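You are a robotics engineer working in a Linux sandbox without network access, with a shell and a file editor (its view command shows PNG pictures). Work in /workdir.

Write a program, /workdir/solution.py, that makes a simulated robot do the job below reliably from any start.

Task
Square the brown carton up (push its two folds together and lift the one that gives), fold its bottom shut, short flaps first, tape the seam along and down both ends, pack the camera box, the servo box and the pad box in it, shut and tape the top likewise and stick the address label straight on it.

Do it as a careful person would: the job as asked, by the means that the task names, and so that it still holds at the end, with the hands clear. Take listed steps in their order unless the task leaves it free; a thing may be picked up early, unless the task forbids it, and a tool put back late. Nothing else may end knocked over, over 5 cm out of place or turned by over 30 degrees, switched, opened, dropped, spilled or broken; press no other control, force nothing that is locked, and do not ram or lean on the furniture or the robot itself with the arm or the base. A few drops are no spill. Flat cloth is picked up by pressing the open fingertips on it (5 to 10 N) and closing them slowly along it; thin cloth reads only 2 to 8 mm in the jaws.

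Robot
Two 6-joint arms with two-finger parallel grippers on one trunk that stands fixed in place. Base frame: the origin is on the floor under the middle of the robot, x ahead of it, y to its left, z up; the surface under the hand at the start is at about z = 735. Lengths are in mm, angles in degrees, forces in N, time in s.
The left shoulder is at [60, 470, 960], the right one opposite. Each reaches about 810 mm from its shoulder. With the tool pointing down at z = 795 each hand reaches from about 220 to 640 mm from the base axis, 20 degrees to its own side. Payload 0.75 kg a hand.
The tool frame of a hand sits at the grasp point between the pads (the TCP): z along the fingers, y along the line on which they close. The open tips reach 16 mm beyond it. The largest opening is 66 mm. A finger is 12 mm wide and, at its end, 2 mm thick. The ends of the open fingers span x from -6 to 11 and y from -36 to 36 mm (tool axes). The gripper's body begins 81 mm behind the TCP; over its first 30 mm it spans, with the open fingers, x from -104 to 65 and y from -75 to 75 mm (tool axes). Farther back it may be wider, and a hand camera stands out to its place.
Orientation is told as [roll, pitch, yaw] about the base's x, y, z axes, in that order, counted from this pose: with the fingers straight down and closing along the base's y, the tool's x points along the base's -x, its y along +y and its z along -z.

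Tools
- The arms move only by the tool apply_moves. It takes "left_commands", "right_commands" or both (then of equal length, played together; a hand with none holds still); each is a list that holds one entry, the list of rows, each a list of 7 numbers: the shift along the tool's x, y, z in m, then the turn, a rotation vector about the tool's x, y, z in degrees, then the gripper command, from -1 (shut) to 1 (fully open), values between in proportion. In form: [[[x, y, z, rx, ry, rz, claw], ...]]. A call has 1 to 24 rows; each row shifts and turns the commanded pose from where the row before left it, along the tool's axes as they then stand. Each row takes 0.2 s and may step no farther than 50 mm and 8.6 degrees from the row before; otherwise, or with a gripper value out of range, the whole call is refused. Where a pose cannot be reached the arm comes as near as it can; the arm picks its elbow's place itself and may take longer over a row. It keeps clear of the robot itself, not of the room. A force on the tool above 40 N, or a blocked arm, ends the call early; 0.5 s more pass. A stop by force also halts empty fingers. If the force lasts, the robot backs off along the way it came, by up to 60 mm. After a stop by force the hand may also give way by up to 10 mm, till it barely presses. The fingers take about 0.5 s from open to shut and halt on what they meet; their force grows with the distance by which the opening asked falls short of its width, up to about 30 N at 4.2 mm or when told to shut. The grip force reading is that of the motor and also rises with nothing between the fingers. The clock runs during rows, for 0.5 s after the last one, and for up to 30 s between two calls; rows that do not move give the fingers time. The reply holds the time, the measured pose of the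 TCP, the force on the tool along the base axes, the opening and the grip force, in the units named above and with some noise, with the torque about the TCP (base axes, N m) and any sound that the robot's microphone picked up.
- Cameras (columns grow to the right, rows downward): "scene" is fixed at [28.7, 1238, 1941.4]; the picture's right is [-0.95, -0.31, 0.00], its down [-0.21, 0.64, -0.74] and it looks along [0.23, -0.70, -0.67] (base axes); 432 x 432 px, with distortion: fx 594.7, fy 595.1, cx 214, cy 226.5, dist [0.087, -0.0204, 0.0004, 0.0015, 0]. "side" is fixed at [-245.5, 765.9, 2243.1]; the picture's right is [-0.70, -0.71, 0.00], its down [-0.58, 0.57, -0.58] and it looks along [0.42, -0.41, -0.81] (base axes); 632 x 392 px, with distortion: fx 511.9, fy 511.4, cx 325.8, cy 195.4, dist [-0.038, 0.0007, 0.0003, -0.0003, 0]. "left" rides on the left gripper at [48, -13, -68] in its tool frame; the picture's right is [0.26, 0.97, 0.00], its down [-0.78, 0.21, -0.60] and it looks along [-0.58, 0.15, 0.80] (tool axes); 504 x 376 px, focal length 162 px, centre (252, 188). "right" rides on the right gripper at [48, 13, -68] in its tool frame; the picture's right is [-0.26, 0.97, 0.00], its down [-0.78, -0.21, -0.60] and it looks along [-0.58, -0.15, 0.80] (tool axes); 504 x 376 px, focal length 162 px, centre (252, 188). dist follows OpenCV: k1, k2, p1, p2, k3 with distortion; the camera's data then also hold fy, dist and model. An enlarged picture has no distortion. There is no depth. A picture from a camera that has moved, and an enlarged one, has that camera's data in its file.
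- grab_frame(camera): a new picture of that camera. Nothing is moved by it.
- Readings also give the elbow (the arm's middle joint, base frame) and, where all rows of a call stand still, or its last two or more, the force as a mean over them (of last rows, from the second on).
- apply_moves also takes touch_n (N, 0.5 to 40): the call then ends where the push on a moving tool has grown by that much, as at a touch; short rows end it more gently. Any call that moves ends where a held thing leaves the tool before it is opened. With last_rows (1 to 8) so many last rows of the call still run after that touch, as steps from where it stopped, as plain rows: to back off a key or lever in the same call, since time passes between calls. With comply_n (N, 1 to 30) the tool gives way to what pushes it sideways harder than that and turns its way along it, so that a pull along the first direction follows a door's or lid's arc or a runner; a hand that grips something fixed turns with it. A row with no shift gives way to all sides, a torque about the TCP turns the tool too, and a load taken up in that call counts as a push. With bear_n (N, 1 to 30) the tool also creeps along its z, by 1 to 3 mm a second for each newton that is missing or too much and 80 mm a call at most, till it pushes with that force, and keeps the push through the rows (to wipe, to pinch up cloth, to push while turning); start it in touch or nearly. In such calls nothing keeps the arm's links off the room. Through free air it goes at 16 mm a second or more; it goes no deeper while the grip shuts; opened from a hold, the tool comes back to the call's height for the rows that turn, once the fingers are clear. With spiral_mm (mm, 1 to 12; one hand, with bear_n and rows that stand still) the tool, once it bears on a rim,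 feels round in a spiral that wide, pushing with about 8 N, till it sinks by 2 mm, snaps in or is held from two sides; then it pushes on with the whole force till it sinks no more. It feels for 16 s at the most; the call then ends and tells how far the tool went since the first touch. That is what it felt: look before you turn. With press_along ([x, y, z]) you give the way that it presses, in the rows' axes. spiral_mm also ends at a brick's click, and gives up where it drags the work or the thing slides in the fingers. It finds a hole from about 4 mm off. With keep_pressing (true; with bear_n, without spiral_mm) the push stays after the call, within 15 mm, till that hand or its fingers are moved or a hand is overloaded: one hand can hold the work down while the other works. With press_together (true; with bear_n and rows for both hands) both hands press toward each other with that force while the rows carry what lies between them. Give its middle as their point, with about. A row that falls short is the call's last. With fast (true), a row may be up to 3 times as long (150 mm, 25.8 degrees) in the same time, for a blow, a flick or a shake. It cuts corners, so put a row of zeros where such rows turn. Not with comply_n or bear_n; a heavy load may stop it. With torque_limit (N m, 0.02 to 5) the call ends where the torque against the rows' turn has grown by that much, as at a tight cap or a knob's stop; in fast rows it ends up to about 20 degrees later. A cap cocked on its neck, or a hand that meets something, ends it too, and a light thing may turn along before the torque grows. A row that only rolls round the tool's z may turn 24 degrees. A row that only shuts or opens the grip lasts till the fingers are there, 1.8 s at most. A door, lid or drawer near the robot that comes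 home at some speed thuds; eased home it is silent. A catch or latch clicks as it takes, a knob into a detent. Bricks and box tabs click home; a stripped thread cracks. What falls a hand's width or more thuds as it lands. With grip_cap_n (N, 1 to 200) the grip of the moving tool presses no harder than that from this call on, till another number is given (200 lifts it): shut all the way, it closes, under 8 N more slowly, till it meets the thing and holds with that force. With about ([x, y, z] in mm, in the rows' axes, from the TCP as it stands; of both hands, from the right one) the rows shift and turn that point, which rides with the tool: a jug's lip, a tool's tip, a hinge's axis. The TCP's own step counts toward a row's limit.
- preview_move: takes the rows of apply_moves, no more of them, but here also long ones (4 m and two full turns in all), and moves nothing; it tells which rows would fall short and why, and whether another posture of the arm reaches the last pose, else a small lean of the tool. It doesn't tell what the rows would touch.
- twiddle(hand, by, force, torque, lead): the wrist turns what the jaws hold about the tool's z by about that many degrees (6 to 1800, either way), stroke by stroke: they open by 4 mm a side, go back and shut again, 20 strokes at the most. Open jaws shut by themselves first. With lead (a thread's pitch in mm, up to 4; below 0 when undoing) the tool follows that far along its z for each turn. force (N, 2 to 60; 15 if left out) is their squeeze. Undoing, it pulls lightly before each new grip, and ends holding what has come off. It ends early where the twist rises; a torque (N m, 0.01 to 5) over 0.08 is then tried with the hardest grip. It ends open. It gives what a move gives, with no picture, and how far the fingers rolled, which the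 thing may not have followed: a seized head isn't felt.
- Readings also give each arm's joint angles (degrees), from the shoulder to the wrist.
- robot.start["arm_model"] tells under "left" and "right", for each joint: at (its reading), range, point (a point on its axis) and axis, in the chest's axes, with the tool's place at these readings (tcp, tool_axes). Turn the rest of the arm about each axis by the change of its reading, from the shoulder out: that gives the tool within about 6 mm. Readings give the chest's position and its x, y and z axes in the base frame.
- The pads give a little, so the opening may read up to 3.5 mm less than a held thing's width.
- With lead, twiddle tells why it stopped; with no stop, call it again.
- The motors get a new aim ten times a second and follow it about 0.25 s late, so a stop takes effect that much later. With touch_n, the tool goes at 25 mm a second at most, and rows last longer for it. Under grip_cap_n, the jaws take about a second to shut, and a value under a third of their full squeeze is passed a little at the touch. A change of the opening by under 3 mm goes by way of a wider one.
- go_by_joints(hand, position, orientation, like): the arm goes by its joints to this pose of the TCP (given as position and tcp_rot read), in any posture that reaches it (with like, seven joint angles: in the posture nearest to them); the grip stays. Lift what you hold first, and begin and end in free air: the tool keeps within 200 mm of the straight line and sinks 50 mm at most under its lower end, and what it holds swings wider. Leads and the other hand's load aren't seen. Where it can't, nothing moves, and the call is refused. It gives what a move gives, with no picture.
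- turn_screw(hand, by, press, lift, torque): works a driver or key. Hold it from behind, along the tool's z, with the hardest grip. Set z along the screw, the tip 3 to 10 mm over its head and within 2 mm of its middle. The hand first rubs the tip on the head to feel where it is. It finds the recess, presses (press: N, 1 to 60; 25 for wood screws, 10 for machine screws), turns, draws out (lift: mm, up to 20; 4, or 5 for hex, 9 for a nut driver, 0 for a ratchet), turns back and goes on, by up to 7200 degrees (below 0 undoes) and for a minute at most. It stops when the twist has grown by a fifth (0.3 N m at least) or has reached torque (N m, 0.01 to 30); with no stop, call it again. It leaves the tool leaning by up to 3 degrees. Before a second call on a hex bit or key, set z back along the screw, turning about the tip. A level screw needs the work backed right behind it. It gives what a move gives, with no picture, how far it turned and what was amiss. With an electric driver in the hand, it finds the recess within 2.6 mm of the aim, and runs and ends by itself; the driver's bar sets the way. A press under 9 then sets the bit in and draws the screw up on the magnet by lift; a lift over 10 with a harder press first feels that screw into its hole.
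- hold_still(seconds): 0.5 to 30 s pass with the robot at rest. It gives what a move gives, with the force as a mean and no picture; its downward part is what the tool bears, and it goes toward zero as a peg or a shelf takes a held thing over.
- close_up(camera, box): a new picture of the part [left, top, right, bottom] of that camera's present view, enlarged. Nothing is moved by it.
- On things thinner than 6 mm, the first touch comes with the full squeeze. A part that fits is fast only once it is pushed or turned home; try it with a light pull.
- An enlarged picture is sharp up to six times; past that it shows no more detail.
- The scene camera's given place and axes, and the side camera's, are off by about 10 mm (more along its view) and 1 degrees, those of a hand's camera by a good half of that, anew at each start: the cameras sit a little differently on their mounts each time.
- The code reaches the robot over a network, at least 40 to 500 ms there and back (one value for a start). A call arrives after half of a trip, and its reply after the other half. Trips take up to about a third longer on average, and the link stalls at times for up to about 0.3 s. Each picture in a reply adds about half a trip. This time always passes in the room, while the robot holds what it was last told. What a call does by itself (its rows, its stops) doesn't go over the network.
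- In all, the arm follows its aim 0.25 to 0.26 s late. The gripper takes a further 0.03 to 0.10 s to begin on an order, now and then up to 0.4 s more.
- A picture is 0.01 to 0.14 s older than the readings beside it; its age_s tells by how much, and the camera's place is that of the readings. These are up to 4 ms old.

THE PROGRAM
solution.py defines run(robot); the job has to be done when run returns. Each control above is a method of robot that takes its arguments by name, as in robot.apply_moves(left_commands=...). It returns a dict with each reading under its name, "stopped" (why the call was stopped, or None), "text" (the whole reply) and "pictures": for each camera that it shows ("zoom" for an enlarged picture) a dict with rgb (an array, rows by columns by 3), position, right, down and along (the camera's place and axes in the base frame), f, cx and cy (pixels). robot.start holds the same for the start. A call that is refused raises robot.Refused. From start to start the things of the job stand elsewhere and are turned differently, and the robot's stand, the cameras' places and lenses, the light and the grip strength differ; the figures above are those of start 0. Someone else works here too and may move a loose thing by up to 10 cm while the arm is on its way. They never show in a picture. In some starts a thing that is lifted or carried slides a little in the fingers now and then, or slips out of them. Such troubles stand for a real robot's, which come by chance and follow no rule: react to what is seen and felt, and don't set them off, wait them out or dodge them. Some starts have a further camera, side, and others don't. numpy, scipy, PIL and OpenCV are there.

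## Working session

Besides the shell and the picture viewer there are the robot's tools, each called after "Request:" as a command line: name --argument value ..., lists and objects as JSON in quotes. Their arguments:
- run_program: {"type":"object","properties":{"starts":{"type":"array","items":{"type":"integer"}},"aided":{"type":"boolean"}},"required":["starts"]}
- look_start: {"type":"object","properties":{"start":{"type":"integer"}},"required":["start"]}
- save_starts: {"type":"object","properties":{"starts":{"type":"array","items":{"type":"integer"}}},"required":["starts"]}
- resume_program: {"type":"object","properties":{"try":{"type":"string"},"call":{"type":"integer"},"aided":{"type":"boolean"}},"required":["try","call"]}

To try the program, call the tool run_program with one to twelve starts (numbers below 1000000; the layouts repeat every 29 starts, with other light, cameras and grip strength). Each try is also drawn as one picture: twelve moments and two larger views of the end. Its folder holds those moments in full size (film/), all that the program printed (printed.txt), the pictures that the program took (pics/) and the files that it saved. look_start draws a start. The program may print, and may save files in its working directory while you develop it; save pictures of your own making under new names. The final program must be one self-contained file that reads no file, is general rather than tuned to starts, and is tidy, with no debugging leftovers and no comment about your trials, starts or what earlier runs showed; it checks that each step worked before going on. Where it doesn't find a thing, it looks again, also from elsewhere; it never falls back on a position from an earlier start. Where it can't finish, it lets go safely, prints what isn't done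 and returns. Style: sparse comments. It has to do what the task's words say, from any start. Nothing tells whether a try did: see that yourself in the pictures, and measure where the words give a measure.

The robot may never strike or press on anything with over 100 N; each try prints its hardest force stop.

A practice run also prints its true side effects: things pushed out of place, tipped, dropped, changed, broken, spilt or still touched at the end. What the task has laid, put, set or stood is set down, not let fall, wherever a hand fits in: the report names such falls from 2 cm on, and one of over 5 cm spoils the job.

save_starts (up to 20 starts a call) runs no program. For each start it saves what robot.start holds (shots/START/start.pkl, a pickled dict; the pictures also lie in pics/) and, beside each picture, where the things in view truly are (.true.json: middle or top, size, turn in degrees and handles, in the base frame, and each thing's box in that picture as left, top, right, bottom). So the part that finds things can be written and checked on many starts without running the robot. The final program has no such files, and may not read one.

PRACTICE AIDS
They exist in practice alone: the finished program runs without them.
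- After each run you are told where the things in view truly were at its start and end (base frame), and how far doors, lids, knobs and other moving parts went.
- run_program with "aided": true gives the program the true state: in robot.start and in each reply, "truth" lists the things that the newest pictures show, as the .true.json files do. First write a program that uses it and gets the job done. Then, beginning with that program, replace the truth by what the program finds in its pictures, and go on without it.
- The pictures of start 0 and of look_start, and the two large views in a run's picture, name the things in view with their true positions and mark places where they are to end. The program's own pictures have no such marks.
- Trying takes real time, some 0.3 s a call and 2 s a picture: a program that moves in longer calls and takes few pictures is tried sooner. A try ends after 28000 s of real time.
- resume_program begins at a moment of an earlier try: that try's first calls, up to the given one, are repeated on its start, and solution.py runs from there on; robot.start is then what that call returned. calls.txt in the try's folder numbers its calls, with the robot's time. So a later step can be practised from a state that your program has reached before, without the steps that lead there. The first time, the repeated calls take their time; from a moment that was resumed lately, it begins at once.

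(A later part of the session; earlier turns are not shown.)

```bash
cd /workdir; cat dev/job.py
```

```text
L, R_ = 'left', 'right'
sin = lambda a: np.sin(np.radians(a)); cos = lambda a: np.cos(np.radians(a))
def az(a): return A(cos(a), sin(a), 0)
class Job(Bot):
    def __init__(s, robot):
        Bot.__init__(s, robot)
        s.cam0 = {k: {a: b for a, b in v.items()} for k, v in robot.start.get('pictures', {}).items() if k not in SIDE}
        s.arm[L].off = A(.88, 1.06, -.39, -3.02, .74, -.27); s.arm[R_].off = A(-.58, 0, .33, 2.47, -1.09, 4.35)
        s.arm[L].shift = A(0, 0, 5.9)
    def locate(s, name, P, half=300):
        s.snap('side', name, P, half)
        t = s.T['brown carton']
        return A(*t['centre']), t['yaw']
    def square(s):
        c, yaw = A(361, 96, TABLE), -94.4
        e = az(yaw); f = np.cross(EZ, e); F0 = c - 110 * e; K = c + 110 * e
        RL = aim(e * sin(43) - EZ * cos(43), x=-f); RR = aim(-e * sin(30) - EZ * cos(30), x=e)
        left = lambda P: (P - RL @ A(0, 2, 16), RL, 0)
        right = lambda P: (P - RR @ A(-6, 0, 16), RR, 0)
        arc = lambda th, r=138: K + 3.5 * EZ + r * (cos(th) * e + sin(th) * EZ)
        s.jump(R_, *right(arc(2, 170) + 40 * EZ)[:2]); s.jump(L, *left(F0 - 15 * e + 40 * EZ)[:2])
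        s.go({R_: right(arc(2, 170)), L: left(F0 - 15 * e + EZ)}, speed=40)
        s.go({R_: right(arc(2)), L: left(F0 + 6 * e + EZ)}, speed=25)
        s.go(*[{R_: right(arc(t))} for t in (6, 10, 15, 20)], speed=30)
        s.go(*[{R_: right(arc(t) + 3 * (sin(t) * e - cos(t) * EZ)), L: left(F0 + EZ)} for t in range(25, 91, 5)], speed=80)
        s.go({L: left(F0 - 70 * e + 20 * EZ)}, {L: left(F0 - 130 * e + 200 * EZ)})
        s.go(*[{R_: right(arc(t))} for t in (*range(95, 140, 5), 137)], speed=80)
        s.last = s.r.hold_still(seconds=8)
        s.locate('sq0', c + 80 * EZ)
        s.go(*[{R_: right(arc(t))} for t in range(130, 84, -5)], {R_: right(arc(75, 200))}, speed=60)
        s.locate('sq1', c + 80 * EZ)
    def clamp(s, C, e, half, roll, tilt, gap):
        out = {}
        for h in SIDE:
            i = e * SIDE[h]
            R = rv(e * roll) @ aim(i * cos(tilt) - EZ * sin(tilt), x=EZ)
            out[h] = (C - i * (half + gap) - R @ A(6, 0, 16), R, 66)
        return out
    def tumble(s):
        c, yaw = s.locate('t0', A(400, 50, 800))
        e = az(yaw); C = A(c[0], c[1], TABLE + 75) + 3 * e
        k = lambda P, roll, gap, e=e: s.clamp(P, e, 110, roll, 35, gap)
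        for h in SIDE: s.jump(h, *k(C + 50 * EZ, 30, 50)[h][:2])
        s.go(k(C, 30, 25), k(C, 30, 8))
        s.go(k(C, 30, -7), speed=30)
        s.locate('t1', C)
        D = A(410, 30, TABLE + 170)
        s.go(k(C + 60 * EZ, 30, -7), *[k(D, r, -7) for r in (20, 0, -20, -40, -60)], speed=100)
        s.locate('t2', D)
        D[2] = TABLE + 126
        s.go(k(D, -60, -7), speed=50)
        s.locate('t3', D)
        s.go(k(D, -60, 15), speed=40); s.go(k(D + 80 * EZ, -30, 100))
        s.locate('t4', D)
    def flaptest(s):
        C = A(417.5, 27.5, 908); e = az(-96); w = np.cross(EZ, e)
        def tip(h, th, r):
            i = e * SIDE[h]; R = aim(i * sin(25) - EZ * cos(25), x=EZ)
            P = C - 111.5 * i + r * (i * sin(th) + EZ * cos(th)) + 2 * (EZ * sin(th) - i * cos(th))
            return P - R @ A(0, 0, 16), R, 0
        both = lambda a, b, r=45: {L: tip(L, a, r), R_: tip(R_, b, r)}
        s.go(both(-50, -50, 70))
        s.go(*[both(t * 88, t * 120) for t in np.linspace(0, 1, 8)], speed=80)
        s.locate('f0', C)
        s.go(both(60, 80), both(0, 30, 70), speed=100); s.locate('f1', C)
        s.go(both(50, 60), both(70, 90), both(88, 120), speed=80); s.last = s.r.hold_still(seconds=5); s.locate('f2', C)
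        s.go(both(60, 80), both(0, 30, 70), speed=100); s.locate('f3', C)
        s.go(both(50, 60), both(70, 90), both(88, 120), speed=80); s.last = s.r.hold_still(seconds=20); s.locate('f4', C)
        s.go(both(60, 80), both(0, 30, 70), speed=100); s.locate('f5', C)
        s.last = s.r.hold_still(seconds=20); s.locate('f6', C)
    def frame(s, name):
        c, yaw = s.locate(name, getattr(s, 'C', A(420, 20, 0)) * A(1, 1, 0) + 880 * EZ, 260)
        s.e = az(yaw); s.w = np.cross(EZ, s.e); s.yaw = yaw
        th = s.T['left wall']['now']
        s.C = A(c[0], c[1], 0) + 76.75 * (s.w * sin(th) + s.e * cos(th))
    def turn(s, to=(425, -10), yaw=-32):
        s.frame('y0')
        def pinch(C, a, up=0, g=40):
            e = az(a); w = np.cross(EZ, e)
            return C + 76.75 * w - 60 * e + (968 + up) * EZ, aim(e * sin(50) - EZ * cos(50), y=w), g
        s.go({R_: (A(400, -200, 1050), None)})
        s.go({L: (A(430, 200, 1060), None)}); s.jump(L, *pinch(s.C, s.yaw, 80)[:2]); s.go({L: pinch(s.C, s.yaw, 60)}, {L: pinch(s.C, s.yaw)})
        s.jaws(left=0); s.snap('side', 'y1', s.C + 880 * EZ, 260)
        D = A(*to, 0)
        s.go(*[{L: pinch(s.C + t * (D - s.C), s.yaw + t * (yaw - s.yaw), 2, 0)} for t in np.linspace(0, 1, 8)], speed=80)
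        s.jaws(left=40); s.go({L: pinch(D, yaw, 70)})
        s.frame('y2')
    def longs(s, top=911.5):
        s.frame('l0')
        C, e, w = s.C + top * EZ, s.e, s.w
        def tip(h, th, r=55):
            i = -w * SIDE[h]; R = aim((rz(50) @ i if h == L else rz(-20) @ i) * sin(50 if h == L else 30) - EZ * cos(50 if h == L else 30), x=EZ * SIDE[h] * -1)
            P = C - 76.75 * i + r * (i * sin(th) + EZ * cos(th)) + 2 * (EZ * sin(th) - i * cos(th))
            return P - R @ A(0, 0, 16), R, 0
        both = lambda a, r=55: {h: tip(h, a, r) for h in SIDE}
        for h in SIDE:
            poses = [(tip(h, -40, 90)[0] + 50 * EZ, tip(h, 0)[1]), tip(h, -30, 65), tip(h, 92)]
            s.jump(h, *poses[0], like=s.posture(h, poses)[1])
        s.go(both(-30, 65))
        for k, t in enumerate((20, 45, 70, 92)):
            s.go(both(t - 12), both(t), speed=60); s.frame('l1%d' % k)
            if k == 1 and s.T['front bottom flap']['now'] < 20: raise Stop('jam')
        s.last = s.r.hold_still(seconds=5)
        s.go(both(60), both(0, 80), speed=100); s.frame('l2')
    def shorts(s, top=908):
        s.frame('h0')
        C, e, w = s.C + top * EZ, s.e, s.w
        def tip(h, a, z):
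            i = e * SIDE[h]; R = aim(i * sin(12) - EZ * cos(12), x=-w)
            return C - i * (111.5 - a) + z * EZ - R @ A(0, 0, 16), R, 0
        both = lambda a, z: {h: tip(h, a, z) for h in SIDE}
        for h in SIDE: s.jump(h, *tip(h, -55, 70)[:2])
        s.go(both(-45, 55))
        s.go(both(10, 50), both(32, 25), both(33, 0), speed=80); s.frame('h1')
        s.go(both(24, -22), speed=40); s.frame('h2')
        s.go(both(18, -34), speed=40); s.frame('h3')
        s.go(both(12, -42), speed=40); s.frame('h4')
        s.last = s.r.hold_still(seconds=8)
        s.go(both(30, -5), both(20, 90), speed=100); s.frame('h5')
    def take_gun(s, top=913.3):
        s.go({L: (A(380, 200, 1040), None), R_: (A(350, -200, 1000), None)})
        G = A(433, -275, 764); Rg = rz(-5); g = A(-35, -15.5, 0); Rt = R0 @ rz(180)
        grip = G + Rg @ g; RR = Rg @ Rt
        s.jump(R_, grip + 150 * EZ, RR); s.go({R_: (grip + 40 * EZ, RR, 45)}, {R_: (grip, RR, 45)}, speed=80)
        s.jaws(right=0, rows=4)
        s.snap(R_, 'g0')
        s.HR, s.Hp = Rt.T, -Rt.T @ g
        s.go({R_: (grip + 170 * EZ, RR)}, speed=200)
        s.top = top
        path = [s.gun(170, 60, 0), s.gun(140, -45, 0), s.gun(125, 12, 0), s.gun(0, 12, 20), s.gun(-125, 12, 58), s.gun(-125, -50, 58), s.gun(-125, -50, 20)]
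        q = s.arm[R_].solve(*path[0], s.posture(R_, path)[1])
        s.swing(R_, A(25, -5, 105, -25, 10, -20), q)
        s.inhand('g1'); s.snap(R_, 'g2')
    def gun(s, a, z, lean, side=0):
        d = -s.e; n = s.w
        x = -EZ * cos(lean) - d * sin(lean); Rw = np.c_[x, np.cross(-n, x), -n]; R = Rw @ s.HR.T
        return s.C + a * s.e + side * s.w + (s.top + z) * EZ - Rw @ A(142, -49, 0) - R @ s.Hp, R
    def inhand(s, name):
        s.snap('side', name, s.C + 1000 * EZ, 330); t = s.T['red tape gun']; p, R = s.pose(R_)
        v = R.T @ (A(*t['handles'][0]) - t['centre']); x = unit(-v * A(1, 0, 1)); s.HR = np.c_[x, -EY, np.cross(x, -EY)]; s.Hp = R.T @ (A(*t['centre']) - p)
        log('inhand', vr(R0 @ rz(180) @ s.HR), s.Hp, 'twist %.1f' % (np.degrees(np.arctan2(v[1], np.hypot(v[0], v[2]))) - 10.4), t['tilt'])
    def holder(s, a, z, g=66):
        R = aim(rz(-10) @ s.e * sin(27) - EZ * cos(27), x=-EZ)
        return s.C + a * s.e + (s.top + z) * EZ - R @ A(6, 0, 16), R, g
    def hold(s):
        s.frame('k0')
        path = [s.holder(-45, 80), s.holder(-45, -10)]
        s.jump(L, *path[0][:2], like=s.posture(L, path)[1]); s.go({L: s.holder(-45, 60)})
        s.go({L: s.holder(-45, 10)}, speed=50)
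        s.frame('k1')
    def tape(s):
        lift = 7
        G = lambda a, z, l: {R_: s.gun(a, z + lift, l)}
        P = s.C + 110 * s.e + s.top * EZ
        s.go(G(150, 20, -3), G(145, -40, -3)); s.inhand('p0'); s.go(G(140, -40, -3))
        s.go(G(117, -40, -3), speed=25); s.snap('side', 'p1', P, 150)
        s.go(G(117, 0, -3), speed=25); s.snap('side', 'p2', P, 150)
        s.go(G(117, 6, 0), G(108, 2, 0), G(90, -2, 0), speed=25); s.snap('side', 'p3', P, 150)
        s.go(G(20, -2, 5), speed=40); s.snap('side', 'p4', P, 150); s.snap('scene', 'p5', P, 150); s.inhand('p6')
    def tape2(s):
        G = lambda a, z, l: {R_: s.gun(a, z + 10, l)}
        P = s.C + 60 * s.e + s.top * EZ
        s.go(G(100, 50, 10)); s.inhand('p0')
        for z in (25, 15, 10, 5, 0): s.go(G(100, z, 10), speed=25)
        s.snap('scene', 'p1', P, 120)
        for a in (80, 60, 40): s.go(G(a, 0, 10), speed=30)
        s.snap('scene', 'p2', P, 120)
        s.go(G(40, 30, 10), speed=30); s.snap('scene', 'p3', P, 120)
        s.go(G(60, 70, 10), speed=30); s.snap('scene', 'p4', P, 120)
        s.go(G(130, 90, 10), speed=50); s.snap('scene', 'p5', P, 120); s.snap('side', 'p6', P, 150)
        s.go({L: s.holder(-45, 70)}, speed=50); s.go({L: (A(330, 200, 1030), None)}); s.snap('side', 'p7', P, 150)
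        log(list(s.T))
    def G(s, a, z, l, fe=0, fz=0, twist=0):
        p, R = s.gun(a, z, l)
        return {R_: (p, rv(-s.w * twist) @ R, None, fe * s.e + fz * EZ)}
    def tape5(s):
        a = s.arm[R_]; a.load = (4.2, A(60, 0, 0)); G = s.G
        P = s.C + s.top * EZ
        s.go({L: (*s.holder(-45, -3), -25 * EZ)}, speed=30); s.frame('q0')
        l = -30
        s.go(G(160, 40, -5), G(150, -42, l)); s.inhand('p0'); a.point = s.Hp + s.HR @ A(142, -49, 0); s.go(G(135, -42, l), speed=50)
        s.go(G(125, -42, l), G(125, -42, l, -5.5, 0, -5), speed=25); s.frame('q0')
        for z in (-35, -28, -21, -14, -7): s.go(G(125, z, l, -5.5, 0, -5), speed=25)
        s.go(G(127, -7, l), speed=25); s.frame('q0')
        s.go(G(127, 18, -20), G(105, 18, 0), speed=40); s.snap('scene', 'p1', P + 90 * s.e, 120)
        s.go(G(105, 12, 0), G(105, 12, 0, 0, -8), speed=25)
        for x, l in ((95, 2), (85, 4), (75, 6), (65, 8)): s.go(G(x, 12, l, 0, -8), speed=30)
        s.snap('scene', 'p2', P + 90 * s.e, 120); s.frame('q0')
    def side(s, up, f=0):
        R = aim(rz(-75) @ s.e * sin(32) - EZ * cos(32), x=-EZ)
        return {L: (s.C + 20 * s.e + 48 * s.w + (s.top + up) * EZ - R @ A(6, 0, 16), R, 0, -f * EZ)}
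    def tape6(s):
        G = s.G; P = s.C + s.top * EZ
        s.go({L: s.holder(-45, 0)}, {L: s.holder(-60, 40)}, speed=60); s.frame('q1')
        p, R, g, f = s.side(60)[L]
        s.go({L: (p + 70 * s.w - 40 * s.e, R, 0)})
        for x, l in ((30, 10), (0, 12), (-40, 15), (-80, 20), (-105, 25)): s.go(G(x, 12, l, 0, -8), speed=40)
        s.frame('q2'); s.snap('scene', 'p3', P, 150)
    def tape6b(s):
        G = s.G; P = s.C + s.top * EZ
        s.go(s.side(30), s.side(0), s.side(-3, 20), speed=80)
        s.go(G(-108, 14, 30), G(-130, 14, 50), G(-130, -16, 62), speed=40)
        s.go(G(-125, -16, 62), G(-125, -16, 62, 5, 0, 7), speed=25)
        for z in (-22, -28, -34, -40, -43, -46, -49): s.go(G(-125, z, 62, 5, 0, 7), speed=25)
        s.frame('q3')
        s.go(G(-132, -49, 62), speed=40)
        for a in (-150, -165, -180, -195, -210, -225):
            s.go(G(a, -45, 45), speed=60)
            if 'snap' in s.last['text']: break
        s.go(G(a - 10, -35, 40), speed=60)
        s.go(G(-190, 60, 10)); s.go(s.side(0), s.side(60)); s.go({L: (A(480, 330, 1000), None)})
        s.snap('scene', 'p5', P - 50 * s.e, 200); s.snap('side', 'p6', P - 50 * s.e, 200)
    def put_gun(s):
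        a = s.arm[R_]
        s.go(s.G(0, 60, 10), s.G(100, 70, 0)); s.inhand('u0')
        G = A(433, -275, 764); Rg = rz(-5)
        RR = Rg @ s.HR.T; grip = G - RR @ s.Hp
        q = a.solve(grip + 170 * EZ, RR, ik(R_, grip + 170 * EZ, RR))
        log(a.q, q)
        s.swing(R_, A(25, -5, 105, -25, 10, -20), q)
        s.go({R_: (grip + 30 * EZ, RR)}); s.go({R_: (grip + 8 * EZ, RR)}, speed=40); s.go({R_: (grip - 3 * EZ, RR)}, speed=25)
        a.load = None; a.point = A(0, 0, 16)
        s.go({R_: (grip - 1 * EZ, RR)}, speed=25)
        s.jaws(right=50); s.go({R_: (grip + 130 * EZ, RR)})
        s.snap('side', 'u1'); log(s.T['red tape gun'])
    def flip(s, D=(410, 10)):
        s.frame('f0'); w = s.w
        RL = aim(rz(25) @ -w * cos(36) - EZ * sin(36), x=-s.e)
        def both(P, roll, tilt, gap, f=0):
            R = rv(w * (roll + 20)) @ aim(w * cos(tilt) - EZ * sin(tilt), x=EZ)
            return {L: (P + w * (78.5 + 4 + gap) - RL @ A(0, 0, 16), RL, 0, -f * w), R_: (P - w * (78.5 + 6 * abs(sin(tilt)) + gap) - R @ A(0, 0, 16), R, 66, f * w)}
        P = s.C + 855 * EZ; D = A(*D, 0)
        for h in SIDE:
            first = both(P + 60 * EZ, 0, 25, 45)[h]
            like = ik(h, *first[:2]) if h == L else A(48, 20, 130, -10, -40, -150)
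            s.jump(h, *first[:2], like=like)
        s.go(both(P, 0, 25, 25), both(P, 0, 25, 6))
        s.go(both(P, 0, 25, 0), both(P, 0, 25, -1, 10), speed=30); s.frame('f1')
        s.go(both(P + 20 * EZ, 0, 20, -1, 10), both(D + 920 * EZ, 0, 12, -1, 10), speed=80); s.snap('side', 'f2', D + 880 * EZ, 300)
        s.go(*[both(D + 920 * EZ, r, 12 * cos(r), -1, 10) for r in range(15, 91, 15)], speed=100); s.snap('side', 'f3', D + 880 * EZ, 300)
        s.go(*[both(D + 920 * EZ, r, 12 * cos(r), -1, 10) for r in range(105, 181, 15)], speed=100); s.snap('side', 'f4', D + 880 * EZ, 300)
        s.go(both(D + 815 * EZ, 180, -30, -1, 10), speed=100); s.snap('side', 'f5', D + 880 * EZ, 300)
        s.go(both(D + 791 * EZ, 180, -32, -1, 10), speed=30); s.snap('side', 'f6', D + 880 * EZ, 300)
        s.go(both(D + 793 * EZ, 180, -32, 3), both(D + 800 * EZ, 180, -32, 25), speed=40); s.go(both(D + 900 * EZ, 180, -15, 60))
        s.frame('f7')
    def frame(s, name):
        c, yaw = s.locate(name, getattr(s, 'C', A(420, 20, 0)) * A(1, 1, 0) + 850 * EZ, 260)
        sg = 1
        if yaw > 45: yaw -= 180; sg = -1
        s.e = az(yaw); s.w = np.cross(EZ, s.e); s.yaw = yaw
        th = s.T['left wall']['now']
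        s.C = A(c[0], c[1], 0) + 76.75 * (s.w * sin(th) + sg * s.e * cos(th))
    def spread(s, angles=(100, 70), top=836.5):
        s.frame('o0'); C, e, w = s.C + top * EZ, s.e, s.w
        def tip(h, th, r=52):
            o = w * SIDE[h]; t = 8 + .25 * max(th, 0)
            R = aim(-o * sin(t) - EZ * cos(t), x=-o)
            R = aim(-o * sin(8) - EZ * cos(8), x=rz(15 if h == R_ else 0) @ -o)
            P = C + 76.75 * o + r * (o * sin(th) + EZ * cos(th)) + (2 + 6 * cos(th)) * (EZ * sin(th) - o * cos(th))
            return P - R @ A(0, 0, 16), R, 0
        both = lambda t, r=52: {h: tip(h, t * a if t > 0 else t * 100, r) for h, a in zip(SIDE, angles)}
        s.go({h: (s.arm[h].goal[0] + 90 * EZ, None, 0) for h in SIDE})
        for h in SIDE:
            poses = [tip(h, -8, 130), tip(h, -10), tip(h, 100)]
            s.jump(h, *poses[0][:2], like=s.posture(h, poses)[1])
        s.go(both(-.12, 90), both(-.2)); s.frame('o0')
        for k, t in enumerate((.3, .6, .8, 1)):
            s.go(both(t - .1), both(t), speed=60); s.frame('o1%d' % k)
        s.last = s.r.hold_still(seconds=5)
        s.go(both(.6), both(.3, 60), both(0, 110), speed=100); s.frame('o2')
    def within(s, h, p, R, far=592):
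        for _ in range(40):
            d = p - HAND * R[:, 2] - shoulder(h)
            if np.linalg.norm(d) < far: break
            R = rv(unit(np.cross(R[:, 2], d))) @ R
        return p, R
    def pack(s, name, a, wv, lean):
        s.frame('b0'); s.snap('side', 'b0'); t = s.T[name]; l, b, hgt = t['size']
        e, w = s.e, s.w; B = A(*t['centre'][:2], TABLE + hgt + 1)
        best = []
        for sx in (1, -1):
            Rp = aim(-EZ * cos(lean) - w * sin(lean), x=w * sx)
            for k in (0, 180):
                Rg = rz(t['yaw'] + k - s.yaw - 90) @ Rp
                P = s.C + a * e + wv * w + (742.5 + hgt + 1) * EZ
                path = [s.within(L, B + 60 * EZ, Rg), s.within(L, B, Rg, 600), s.within(L, B + 60 * EZ, Rg), s.within(L, (B * .9 + s.C * .1) * A(1, 1, 0) + 950 * EZ, Rg),
                        s.within(L, s.C - 15 * e + 120 * w + 950 * EZ, Rp), s.within(L, s.C - 10 * e + 940 * EZ, Rp), s.within(L, s.C + a * .4 * e + wv * .6 * w + (P[2] + 62) * EZ, Rp),
                        s.within(L, P + 46 * EZ, Rp), s.within(L, P, Rp, 598)]
                ease, q = s.posture(L, path)
                best.append((ease - np.linalg.norm(vr(path[1][1].T @ Rg)), sx, k, q, path))
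        ease, sx, k, q, path = max(best, key=lambda b: b[0]); log('pack', name, ease, sx, k)
        g = min(66, b + 16)
        s.jump(L, *path[0], like=q); s.go({L: (*path[0], g)}); s.snap(L, 'b1' + name[0])
        if np.linalg.norm(A(*s.T[name]['centre'][:2]) - B[:2]) > 5: s.go({L: path[3]}); return s.pack(name, a, wv, lean)
        s.go({L: path[1]}, speed=60); s.jaws(left=0, rows=4)
        s.go(*[{L: p} for p in path[2:6]], speed=150); s.snap(L, 'b2' + name[0])
        s.go(*[{L: p} for p in path[6:8]], speed=60); s.snap('side', 'b3' + name[0], s.C + 850 * EZ, 200)
        s.go({L: path[8]}, speed=40); s.snap('side', 'b4' + name[0], s.C + 850 * EZ, 200)
        s.jaws(left=b + 5, rows=3)
        s.go({L: path[7]}, {L: path[6]}, {L: path[5]}, {L: path[4]}, speed=100); s.snap('side', 'b5' + name[0], s.C + 850 * EZ, 200)
        t = s.T[name]; d = A(*t['centre']) - s.C; log('placed', d @ e, d @ w, d[2], t['yaw'] - s.yaw, t['tilt'])
    def packs(s):
        s.go({R_: (A(330, -230, 1000), None)}, {L: (A(430, 200, 980), None)})
        s.pack('camera box', 31, 10, 0); s.pack('servo box', -30, -36.5, 10); s.pack('pad box', -30, 41.5, -10)
    def shorts2(s, top=834, deep=-42):
        s.frame('h0')
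        C, e, w = s.C + top * EZ, s.e, s.w
        def tip(h, a, z, f=0):
            i = e * SIDE[h]; R = aim(i * sin(12) - EZ * cos(12), x=-w)
            P = C - i * (111.5 - a) - 8 * w + z * EZ
            if h == R_:
                for t in range(30):
                    R1 = rv(e * t) @ R
                    if np.linalg.norm(P - 216 * R1[:, 2] - shoulder(h)) < 592: break
                R = R1
            return P - R @ A(0, 0, 16), R, 0
        both = lambda a, z: {h: tip(h, a, z) for h in SIDE}
        for h in SIDE:
            poses = [tip(h, -40, 95), tip(h, -35, 55), tip(h, 12, -42)]
            s.jump(h, *poses[0][:2], like=s.posture(h, poses)[1])
        s.go(both(-40, 95)); s.go(both(-35, 55))
        s.go(both(10, 50), both(32, 25), both(33, 0), speed=80); s.frame('h1')
        s.go(both(24, -22), speed=40); s.frame('h2')
        s.go(both(18, -34), speed=40); s.frame('h3')
        s.go(both(12, deep), speed=40); s.frame('h4')
        s.last = s.r.hold_still(seconds=8)
        s.go(both(30, -5), both(20, 90), speed=100); s.frame('h5')
    def longs2(s, top=837.5):
        s.frame('l0')
        C, e, w = s.C + top * EZ, s.e, s.w
        def tip(h, th, r=55):
            i = -w * SIDE[h]; R = aim((rz(50) @ i if h == L else rz(-20) @ i) * sin(50 if h == L else 30) - EZ * cos(50 if h == L else 30), x=EZ * SIDE[h] * -1)
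            P = C - 76.75 * i + r * (i * sin(th) + EZ * cos(th)) + 2 * (EZ * sin(th) - i * cos(th))
            return P - R @ A(0, 0, 16), R, 0
        both = lambda a, r=55: {h: tip(h, a, r) for h in SIDE}
        s.go({h: (s.arm[h].goal[0] + 20 * EZ + 100 * SIDE[h] * w, None) for h in SIDE})
        for h in SIDE:
            poses = [(tip(h, -70, 95)[0] + 70 * EZ, tip(h, 0)[1]), tip(h, -70, 85), tip(h, 92)]
            s.jump(h, *poses[0], like=s.posture(h, poses)[1])
        s.go(both(-70, 90)); s.go(both(-65, 65), speed=60); s.frame('l1')
        for k, t in enumerate((-30, 0, 20, 45, 70, 92)):
            s.go(both(t - 12), both(t), speed=60); s.frame('l1%d' % k)
            if k == 3 and s.T['front top flap']['now'] < 20: raise Stop('jam')
        s.last = s.r.hold_still(seconds=5)
        s.go(both(60), both(0, 80), speed=100); s.frame('l2')
    def lab0(s):
        s.snap('side', 'a0', s.C + 800 * EZ, 150); s.snap('scene', 'a1', s.C + 800 * EZ, 150)
        Lc = A(498, -450, 810); d = az(-10)
        s.jump(R_, A(470, -450, 930), rpy(0, 0, 0)); s.snap(R_, 'a2')
        s.snap('scene', 'a3', Lc, 130); s.snap('side', 'a4', Lc, 130)
        s.jump(R_, A(400, -430, 860), rpy(0, -45, -10)); s.snap(R_, 'a5')
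        s.jump(R_, A(480, -340, 850), rpy(-45, 0, 0) @ rz(90)); s.snap(R_, 'a6')
        log(s.T['address label'], s.T['label feeder'])
        s.snap('side', 'a7', A(789, 70, 868), 190)
    def lab0(s):
        Lc = A(498, -450, 810); d = az(-10)
        s.jump(R_, A(490, -450, 900), rpy(0, 0, -10) @ rz(0)); s.snap(R_, 'a2')
        s.jump(R_, A(420, -437, 850), rpy(0, -45, -10)); s.snap(R_, 'a5')
        s.jump(R_, A(490, -350, 830), aim(A(-.1, -.8, -.6), x=EZ)); s.snap(R_, 'a6')
        log(s.T['address label'], s.T['label feeder'])
        s.jump(R_, A(300, -200, 1000), rpy(0, 0, 0))
        s.snap('scene', 'a3', Lc, 130); s.snap('side', 'a4', Lc, 130)
        s.snap('side', 'a7', A(789, 70, 868), 190)
    def lsnap(s, name, P):
        s.snap('scene', name, P, 110); t = s.T['address label']; log('label', t['centre'], t['yaw'], t['tilt'], t['size'], t['foot_top_z'])
    def lab1(s, pitch=25):
        Lc = A(498, -450, 810); d = az(-10); E = Lc - 50 * d
        R = aim(d * cos(pitch) - EZ * sin(pitch), x=np.cross(d, EZ))
        tip = lambda a, z, g=None: {R_: (E + a * d + z * EZ - R @ A(0, 0, 16), R, g)}
        poses = [tip(-30, 50)[R_], tip(12, 0)[R_], tip(-100, 50)[R_]]
        ease, q = s.posture(R_, poses); log(ease, q)
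        s.jump(R_, *poses[0][:2], like=q); s.go(tip(-15, -2, 24)); s.snap(R_, 'a0')
        s.go(tip(12, -3), speed=40); s.lsnap('a1', Lc)
        s.jaws(right=0, rows=4); s.lsnap('a2', Lc)
        s.go(tip(-10, 5), speed=30); s.lsnap('a3', Lc)
        s.go(tip(-40, 15), speed=30); s.lsnap('a4', Lc - 30 * d)
        s.go(tip(-75, 30), speed=30); s.lsnap('a5', Lc - 60 * d)
        s.go(tip(-75, 100), speed=60); s.lsnap('a6', Lc - 80 * d + 80 * EZ); s.snap(R_, 'a7')
    def lab1(s, pitch=30):
        Lc = A(498, -450, 810); d = az(-10); E = Lc - 50 * d
        R = aim(d * cos(pitch) - EZ * sin(pitch), x=np.cross(d, EZ))
        tip = lambda a, z, g=None: {R_: (E + a * d + z * EZ - R @ A(0, 0, 16), R, g)}
        s.go({R_: (s.arm[R_].goal[0] + 60 * EZ, None)})
        poses = [tip(-20, 100)[R_], tip(12, 0)[R_], tip(-30, 100)[R_], s.lay(-100, 100)[R_], s.lay(-88, 5)[R_]]
        for k in (0, 180):
            ease, q = s.posture(R_, [(p, R1 @ rz(k)) for p, R1, *_ in poses]); log(k, ease, q)
        ease, q = s.posture(R_, poses)
        s.jump(R_, *poses[0][:2], like=q); s.go(tip(-15, -2, 24))
        s.go(tip(11, -2), speed=40)
        s.jaws(right=0, rows=4); s.lsnap('a2', Lc)
        s.go(tip(-10, 12), tip(-30, 60), speed=40); s.go(tip(-30, 150)); s.lsnap('a3', Lc + 100 * EZ)
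    def lay(s, a, z, g=None, pitch=35):
        R = aim(s.e * cos(pitch) - EZ * sin(pitch), x=-s.w)
        return {R_: (s.C + (50 + a) * s.e - 32 * s.w + (s.top + z) * EZ - R @ A(0, 0, 16), R, g)}
    def rub(s, a, z, f=0, wv=-32):
        R = aim(rz(-60) @ s.e * sin(35) - EZ * cos(35), x=-EZ)
        return {L: (s.C + a * s.e + wv * s.w + (s.top + z) * EZ - R @ A(5, 0, 16), R, 0, -f * EZ)}
    def lab2(s):
        s.frame('c0'); P = s.C - 32 * s.w + s.top * EZ
        def see(n):
            s.snap('side', n, P, 120); t = s.T['address label']; d = A(*t['centre']) - s.C
            log('label %.1f %.1f %.1f' % (d @ s.e, d @ s.w, d[2]), t['yaw'] - s.yaw, t['tilt'], t['foot_top_z'])
        s.go(s.lay(-62, 130)); s.go(s.lay(-62, 80)); see('c0')
        s.go(s.lay(-64, 58), speed=30); see('c1')
        s.go(s.lay(-76, 40), s.lay(-83, 25), speed=30); see('c2')
        s.go(s.lay(-87, 8), speed=30); see('c3')
        s.go(s.rub(60, 90, wv=60), s.rub(38, 40)); s.go(s.rub(38, 2), s.rub(38, -1, 6), speed=40); see('c4')
        s.go(s.rub(20, -1, 6), s.rub(5, -1, 6), speed=30); see('c5')
        s.go(s.lay(-87, 11, 10)); s.go(s.lay(-100, 11), s.lay(-125, 15), speed=30); see('c6')
        s.go(s.lay(-150, 80), speed=80)
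        s.go(s.rub(-20, -1, 6), s.rub(-44, -1, 6), speed=30); s.go(s.rub(-44, 60), s.rub(30, 100, wv=120)); see('c7')
    def pinch(s, E, d, a, z, g=None, pitch=32, skew=40):
        c = np.cross(EZ, d); f = d * cos(pitch) - EZ * sin(pitch)
        R = aim(f * cos(skew) + c * sin(skew), y=np.cross(c, f)) @ rz(s.roll)
        return {R_: (E + a * d + z * EZ - R @ A(0, 0, 16), R, g)}
    def lay(s, a, z, g=None): return s.pinch(s.C + 50 * s.e - 32 * s.w + s.top * EZ, s.e, a, z, g)
    def lab1(s):
        Lc = A(498, -450, 810); d = az(-10); E = Lc - 50 * d
        tip = lambda a, z, g=None: s.pinch(E, d, a, z, g)
        s.go({R_: (s.arm[R_].goal[0] + 60 * EZ, None)})
        best = []
        for s.roll in (0, 180):
            poses = [tip(-20, 100)[R_], tip(12, 0)[R_], tip(-30, 100)[R_], s.lay(-100, 100)[R_], s.lay(-88, 5)[R_], s.lay(-120, 5)[R_]]
            best.append((*s.posture(R_, poses), s.roll)); log(best[-1])
        ease, q, s.roll = max(best, key=lambda b: b[0])
        s.jump(R_, *tip(-20, 100)[R_][:2], like=q); s.go(tip(-15, -2, 24))
        s.go(tip(11, -2), speed=40)
        s.jaws(right=0, rows=4); s.lsnap('a2', Lc)
        s.go(tip(-10, 12), tip(-30, 60), speed=40); s.go(tip(-30, 150)); s.lsnap('a3', Lc + 100 * EZ)
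    def rub(s, a, z, f=0, wv=-32):
        R = aim(rz(-70) @ s.e * sin(30) - EZ * cos(30), x=-EZ)
        return {L: (s.C + a * s.e + wv * s.w + (s.top + z) * EZ - R @ A(5, 0, 16), R, 0, -f * EZ)}
    def lab2(s):
        s.frame('c0'); P = s.C - 32 * s.w + s.top * EZ
        def see(n):
            s.snap('side', n, P, 120); t = s.T['address label']; d = A(*t['centre']) - s.C
            log('label %.1f %.1f %.1f' % (d @ s.e, d @ s.w, d[2]), t['yaw'] - s.yaw, t['tilt'], t['foot_top_z'], t['size'])
        s.go(s.lay(-62, 130)); s.go(s.lay(-62, 80)); see('c0')
        s.go(s.lay(-66, 55), speed=30); see('c1')
        s.go(s.lay(-77, 37), s.lay(-84, 22), speed=30); see('c2')
        s.go(s.lay(-88, 8), speed=30); see('c3')
        s.go(s.rub(60, 90, wv=60), s.rub(38, 40))
        dab = lambda a, wv=-32: s.go(s.rub(a, 12, 0, wv), s.rub(a, 2, 0, wv), s.rub(a, -1, 8, wv), s.rub(a, -1, 8, wv), speed=40)
        dab(38); see('c4')
        s.go(s.rub(38, 2), s.rub(38, 12)); dab(20); see('c5')
        s.go(s.lay(-88, 11, 10)); s.go(s.lay(-100, 11), s.lay(-125, 15), speed=30); see('c6')
        s.go(s.lay(-150, 80), speed=80); see('c7')
        s.go(s.rub(20, 2), s.rub(20, 12))
        for a in (0, -20, -40): dab(a); s.go(s.rub(a, 2), s.rub(a, 15))
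        s.go(s.rub(-44, 60), s.rub(30, 100, wv=120)); see('c8')
```

```bash
cd /workdir; cat dev/eye.py; cat dev/wrap.py dev/mk.sh dev/lg.sh
```

```text
TABLE = 735.0
sin = lambda a: np.sin(np.radians(a))
cos = lambda a: np.cos(np.radians(a))
def az(a): return A(cos(a), sin(a), 0)
def heading(v): return np.degrees(np.arctan2(v[1], v[0]))
def wrap(a, period=360): return (a + period / 2) % period - period / 2

class Solid:
    """Points and tangents along the edges of a convex solid between two rings, in its own axes."""
    def __init__(s, lower, upper, step):
        n = len(lower)
        s.V = np.array([*lower, *upper], float)
        edges = [(k + i, k + (i + 1) % n) for k in (0, n) for i in range(n)] + [(i, i + n) for i in range(n)]
        P, T = [], []
        for a, b in s.V[edges]:
            m = round(np.linalg.norm(b - a) / step)
            P += [a + (b - a) * (i + .5) / m for i in range(m)]
            T += [unit(b - a)] * m
        s.P, s.T = np.array(P), np.array(T)
def ring(x0, x1, y0, y1, z): return [(x0, y0, z), (x1, y0, z), (x1, y1, z), (x0, y1, z)]
def block(x, y, z, step=10): return Solid(*[ring(-x / 2, x / 2, -y / 2, y / 2, k * z / 2) for k in (-1, 1)], step)
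def disc(r, z): return Solid(*[[r * az(a) + k * z / 2 * EZ for a in range(0, 360, 12)] for k in (-1, 1)], r / 5)
def points(parts): return np.vstack([b.P @ R.T + t for b, R, t in parts])

def tint(c):
    c = c + 3
    total = c.sum(-1)
    return (c[..., 0] - c[..., 2]) / total, c[..., 1] / total - 1 / 3, total
def brown(c):
    warm, green, total = tint(c)
    return (warm > .085) & (green > -.05) & (green < .04) & (total > 90)
def blue(c):
    warm, green, total = tint(c)
    return (warm < -.06) & (np.abs(green + .005) < .025) & (total > 90)

def black(c): return (c.sum(-1) < 200) & (np.ptp(c, axis=-1) < 8 + .2 * c.max(-1))
class View:
    """A picture, and where the robot believed its camera to be."""
    def __init__(s, camera, picture, mount=None):
        s.camera, s.f = camera, float(picture['f'])
        s.centre = A(picture['cx'], picture['cy']) - .5
        s.rgb = picture['rgb'].astype('f4')
        s.size = A(*s.rgb.shape[1::-1])
        u, _, v = np.linalg.svd(np.c_[picture['right'], picture['down'], picture['along']])
        s.C, s.R = s.told = np.array(picture['position'], float), u @ v
        s.slack = np.zeros(6)
    def project(s, P):
        d = (P - s.C) @ s.R
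        return d[..., :2] / np.maximum(d[..., 2:], 1) * s.f + s.centre, d[..., 2]
    def sample(s, uv):
        q = uv.reshape(-1, uv.shape[-2], 2).astype('f4')
        c = cv2.remap(s.rgb, q[..., 0], q[..., 1], cv2.INTER_LINEAR, borderValue=0)
        return c.reshape(*uv.shape[:-1], 3)
    def outline(s, parts):
        """Indices of the points on the parts' common silhouette, their pixels, outward normals and depths."""
        P = points(parts)
        uv, z = s.project(P)
        t = s.project(P + np.vstack([b.T @ R.T for b, R, _ in parts]))[0] - uv
        k = np.flatnonzero((z > 25) & (uv > 2).all(1) & (uv < s.size - 3).all(1))
        n = t[k, ::-1] * A(1, -1) / np.maximum(np.linalg.norm(t[k], axis=1, keepdims=True), 1e-9)
        probes = uv[k] + A(.2, 3, -.2, -3)[:, None, None] * n
        covered = np.zeros(probes.shape[:2], bool)
        for b, R, o in parts:
            q, depth = s.project(b.V @ R.T + o)
            if depth.min() < 15:
                q, depth = s.project(np.vstack([b.V, b.P]) @ R.T + o)
            if (depth >= 15).sum() > 2:
                hull = q[depth >= 15][cv2.convexHull(q[depth >= 15].astype('f4'), returnPoints=False)[:, 0]]
                inward = (np.roll(hull, -1, 0) - hull)[:, ::-1] * A(-1, 1)
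                covered |= (probes @ inward.T >= (hull * inward).sum(1)).all(-1)
        ahead, behind = covered[:2].any(0), covered[2:].any(0)
        n[ahead] *= -1
        on = ahead != behind
        return k[on], uv[k[on]], n[on], z[k[on]]
    def edges(s, uv, n, reach, inside, outside):
        """How far along each normal the colour changes from inside to outside, and whether it does."""
        step = np.maximum(reach / 14, .7) * np.ones(len(uv))
        c = s.sample(uv[:, None] + (np.arange(-17, 18) * step[:, None])[..., None] * n[:, None])
        away = np.abs(np.arange(-14, 15)) * step[:, None] / np.reshape(reach + 1, (-1, 1))
        jump = np.linalg.norm(c[:, 2:-4] - c[:, 4:-2], axis=2)
        score = jump * inside(c[:, :-6]) * outside(c[:, 6:]) * (1 - .4 * away) * (away < 1)
        i, k = np.arange(len(uv)), score.argmax(1)
        w = c[i[:, None], k[:, None] + np.arange(7)] - c[i, k + 6][:, None]
        share = np.clip((w * w[:, :1]).sum(2) / np.maximum((w[:, :1] ** 2).sum(2), 1), 0, 1)
        return (k - 17.5 + share.sum(1)) * step, score[i, k] > 8

def adjust(views, shape, x, spread, colours, reaches, rig=None):
    """Fits the parameters x of shape to the edges in the views; with rig, also the cameras and arms."""
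    x0, x, nx = np.array(x, float), np.array(x, float), len(x)
    free = rig.spread if rig else np.zeros(0)
    base = nx + len(free)
    prior = np.r_[spread, free, np.tile(SLACK, len(views))] ** -2.
    for v in views:
        v.slack = np.zeros(6)
        v.place()
    for reach in reaches:
        parts, marks = shape(x), []
        for v in views:
            k, uv, n, z = v.outline(parts)
            off, ok = v.edges(uv, n, reach * v.f / z, *colours) if len(k) else (z, k > 0)
            marks.append((k[ok], (uv + off[:, None] * n)[ok], n[ok]))
        for _ in range(3):
            P = points(shape(x))
            dP = np.stack([points(shape(x + .01 * d)) - P for d in np.eye(nx)], -1) / .01
            H = np.diag(prior)
            g = prior * np.concatenate([x - x0, rig.values if rig else []] + [v.slack for v in views])
            for i, (v, (k, target, n)) in enumerate(zip(views, marks)):
                uv, z = v.project(P[k])
                r = ((uv - target) * n).sum(1)
                pull = np.c_[n * v.f, -((uv - v.centre) * n).sum(1)] / z[:, None] @ v.R.T
                camera = -np.c_[pull, np.radians(np.cross(P[k] - v.C, pull))]
                J = np.c_[np.einsum('ni,nij->nj', pull, dP[k]), camera @ (rig.jacobian(v) if rig else np.zeros((6, 0))), camera]
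                scale = np.maximum(.5, reach / 5 * v.f / z)
                w = 1 / (scale ** 2 + r ** 2)
                at = np.r_[:base, base + 6 * i:base + 6 * i + 6]
                H[np.ix_(at, at)] += J.T @ (J * w[:, None])
                g[at] += J.T @ (w * r)
                v.miss = r * z / v.f
            step = -np.linalg.solve(H, g)
            x += step[:nx]
            if rig:
                rig.values += step[nx:base]
            for v, d in zip(views, step[base:].reshape(-1, 6)):
                v.slack += d
                v.place()
    return x, np.sqrt(np.diag(np.linalg.inv(H))[:nx])
SLACK = A(.7, .7, .7, .1, .1, .1)

CARD, FLAP, LONG, SHORT = 3.5, 76, 220, 150
WALLS = [block(LONG, CARD, 101, 12), block(SHORT, CARD, 94, 12)]
FLAPS = [block(LONG - 3, CARD, FLAP, 12), block(SHORT - 8, CARD, FLAP, 12)]
def carton(R, origin, shear, upper, lower):
    """The tube's axis is R's z. Walls and flaps count from the long wall on the -y side, anticlockwise."""
    parts, corner = [], -LONG / 2 * EX - SHORT / 2 * az(shear)
    for i, turn in enumerate((0, shear, 180, 180 + shear)):
        W, length, half = rz(turn), (LONG, SHORT)[i % 2], (50.5, 47)[i % 2]
        middle = corner + W @ A(length / 2, -CARD / 2, 0)
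        corner = corner + length * W[:, 0]
        parts.append((WALLS[i % 2], W, middle))
        for end, angle in ((1, upper[i]), (-1, lower[i])):
            F = W @ rx(-end * angle)
            parts.append((FLAPS[i % 2], F, middle + end * (half * EZ + FLAP / 2 * F[:, 2])))
    return [(b, R @ Q, origin + R @ t) for b, Q, t in parts]
def lying(x):
    """x: middle of the wall on the table, its heading, the angle of the short walls."""
    e = az(x[2])
    middle = A(x[0], x[1], TABLE + CARD) + SHORT / 2 * (e * cos(x[3]) + EZ * sin(x[3]))
    return carton(np.c_[e, EZ, np.cross(e, EZ)], middle, x[3], [0] * 4, [0] * 4)

def red(c):
    warm, green, total = tint(c)
    return (warm > .14) & (green < -.05) & (c[..., 1] - c[..., 2] < .25 * (c[..., 0] - c[..., 2])) & (total > 60)
def teal(c):
    warm, green, total = tint(c)
    return (warm < -.12) & (green > .04) & (total > 50)
def purple(c):
    warm, green, total = tint(c)
    return (warm < -.1) & (green < -.05) & (total > 50)
def white(c):
    warm, green, total = tint(c)
    return (np.abs(warm - .01) < .06) & (np.abs(green) < .025) & (total > 430)

# ---- development wrapper (checkpoints) ----
class Counter:
    def __init__(s, r): s.r, s.n, s.start, s.Refused = r, 0, r.start, r.Refused
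    def __getattr__(s, k):
        f = getattr(s.r, k)
        def call(**kw):
            out = f(**kw); s.n += 1
            t = out.get('text', '')
            extra = [l for l in t.split('\n') if l and not l.startswith(('left', 'right', 'time', 'chest'))]
            if extra and k not in ('close_up', 'grab_frame'): log('   SAID', s.n, extra)
            return out
        return call
def run(robot):
    import traceback
    robot = Counter(robot)
    job = Job(robot)
    todo = list(STAGES)
    if RESUME:
        ck = pickle.load(open(RESUME, 'rb'))
        robot.n = ck.pop('_n')
        for h, d in ck.pop('_arms').items(): job.arm[h].__dict__.update(d)
        job.__dict__.update(ck)
    for name in todo:
        log('=====', name, 'call', robot.n)
        try: eval('job.' + name + ('' if '(' in name else '()'))
        except Exception:
            log(traceback.format_exc()); break
        ck = {k: v for k, v in job.__dict__.items() if k not in ('r', 'arm', 'last')}
        ck['_n'] = robot.n; ck['_arms'] = {h: a.__dict__ for h, a in job.arm.items()}
        pickle.dump(ck, open('ck_%03d.pkl' % robot.n, 'wb'))
        log('===== done', name, 'call', robot.n)
#!/bin/bash
# mk.sh "stage1;stage2" [run-prefix call]
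cd /workdir
R=None
if [ -n "$2" ]; then R="'$(ls /workdir/runs/$2*/ck_$(printf %03d $3).pkl | head -1)'"; fi
cat dev/kin.py dev/bot.py ${PARTS:-dev/job.py} dev/wrap.py > solution.py
echo "STAGES = '''$1'''.split(';')" >> solution.py
echo "RESUME = $R" >> solution.py
python3 -m py_compile solution.py && echo built $R
#!/bin/bash
sed "s/'[lbfr][TB]': -*0.0,* *//g; s/  */ /g; s/\[ /[/g; s/\.0\([],]\)/\1/g; s/'//g; s/ SAID [0-9]* \[heard: \([a-z, ]*\)\]/~\1/" "$@" | sed -e ':a;/^~[a-z, ]*$/{N;s/\n/ /;ba}' | grep -v 'SAID.*stops so far[^s]*\]$' 
```

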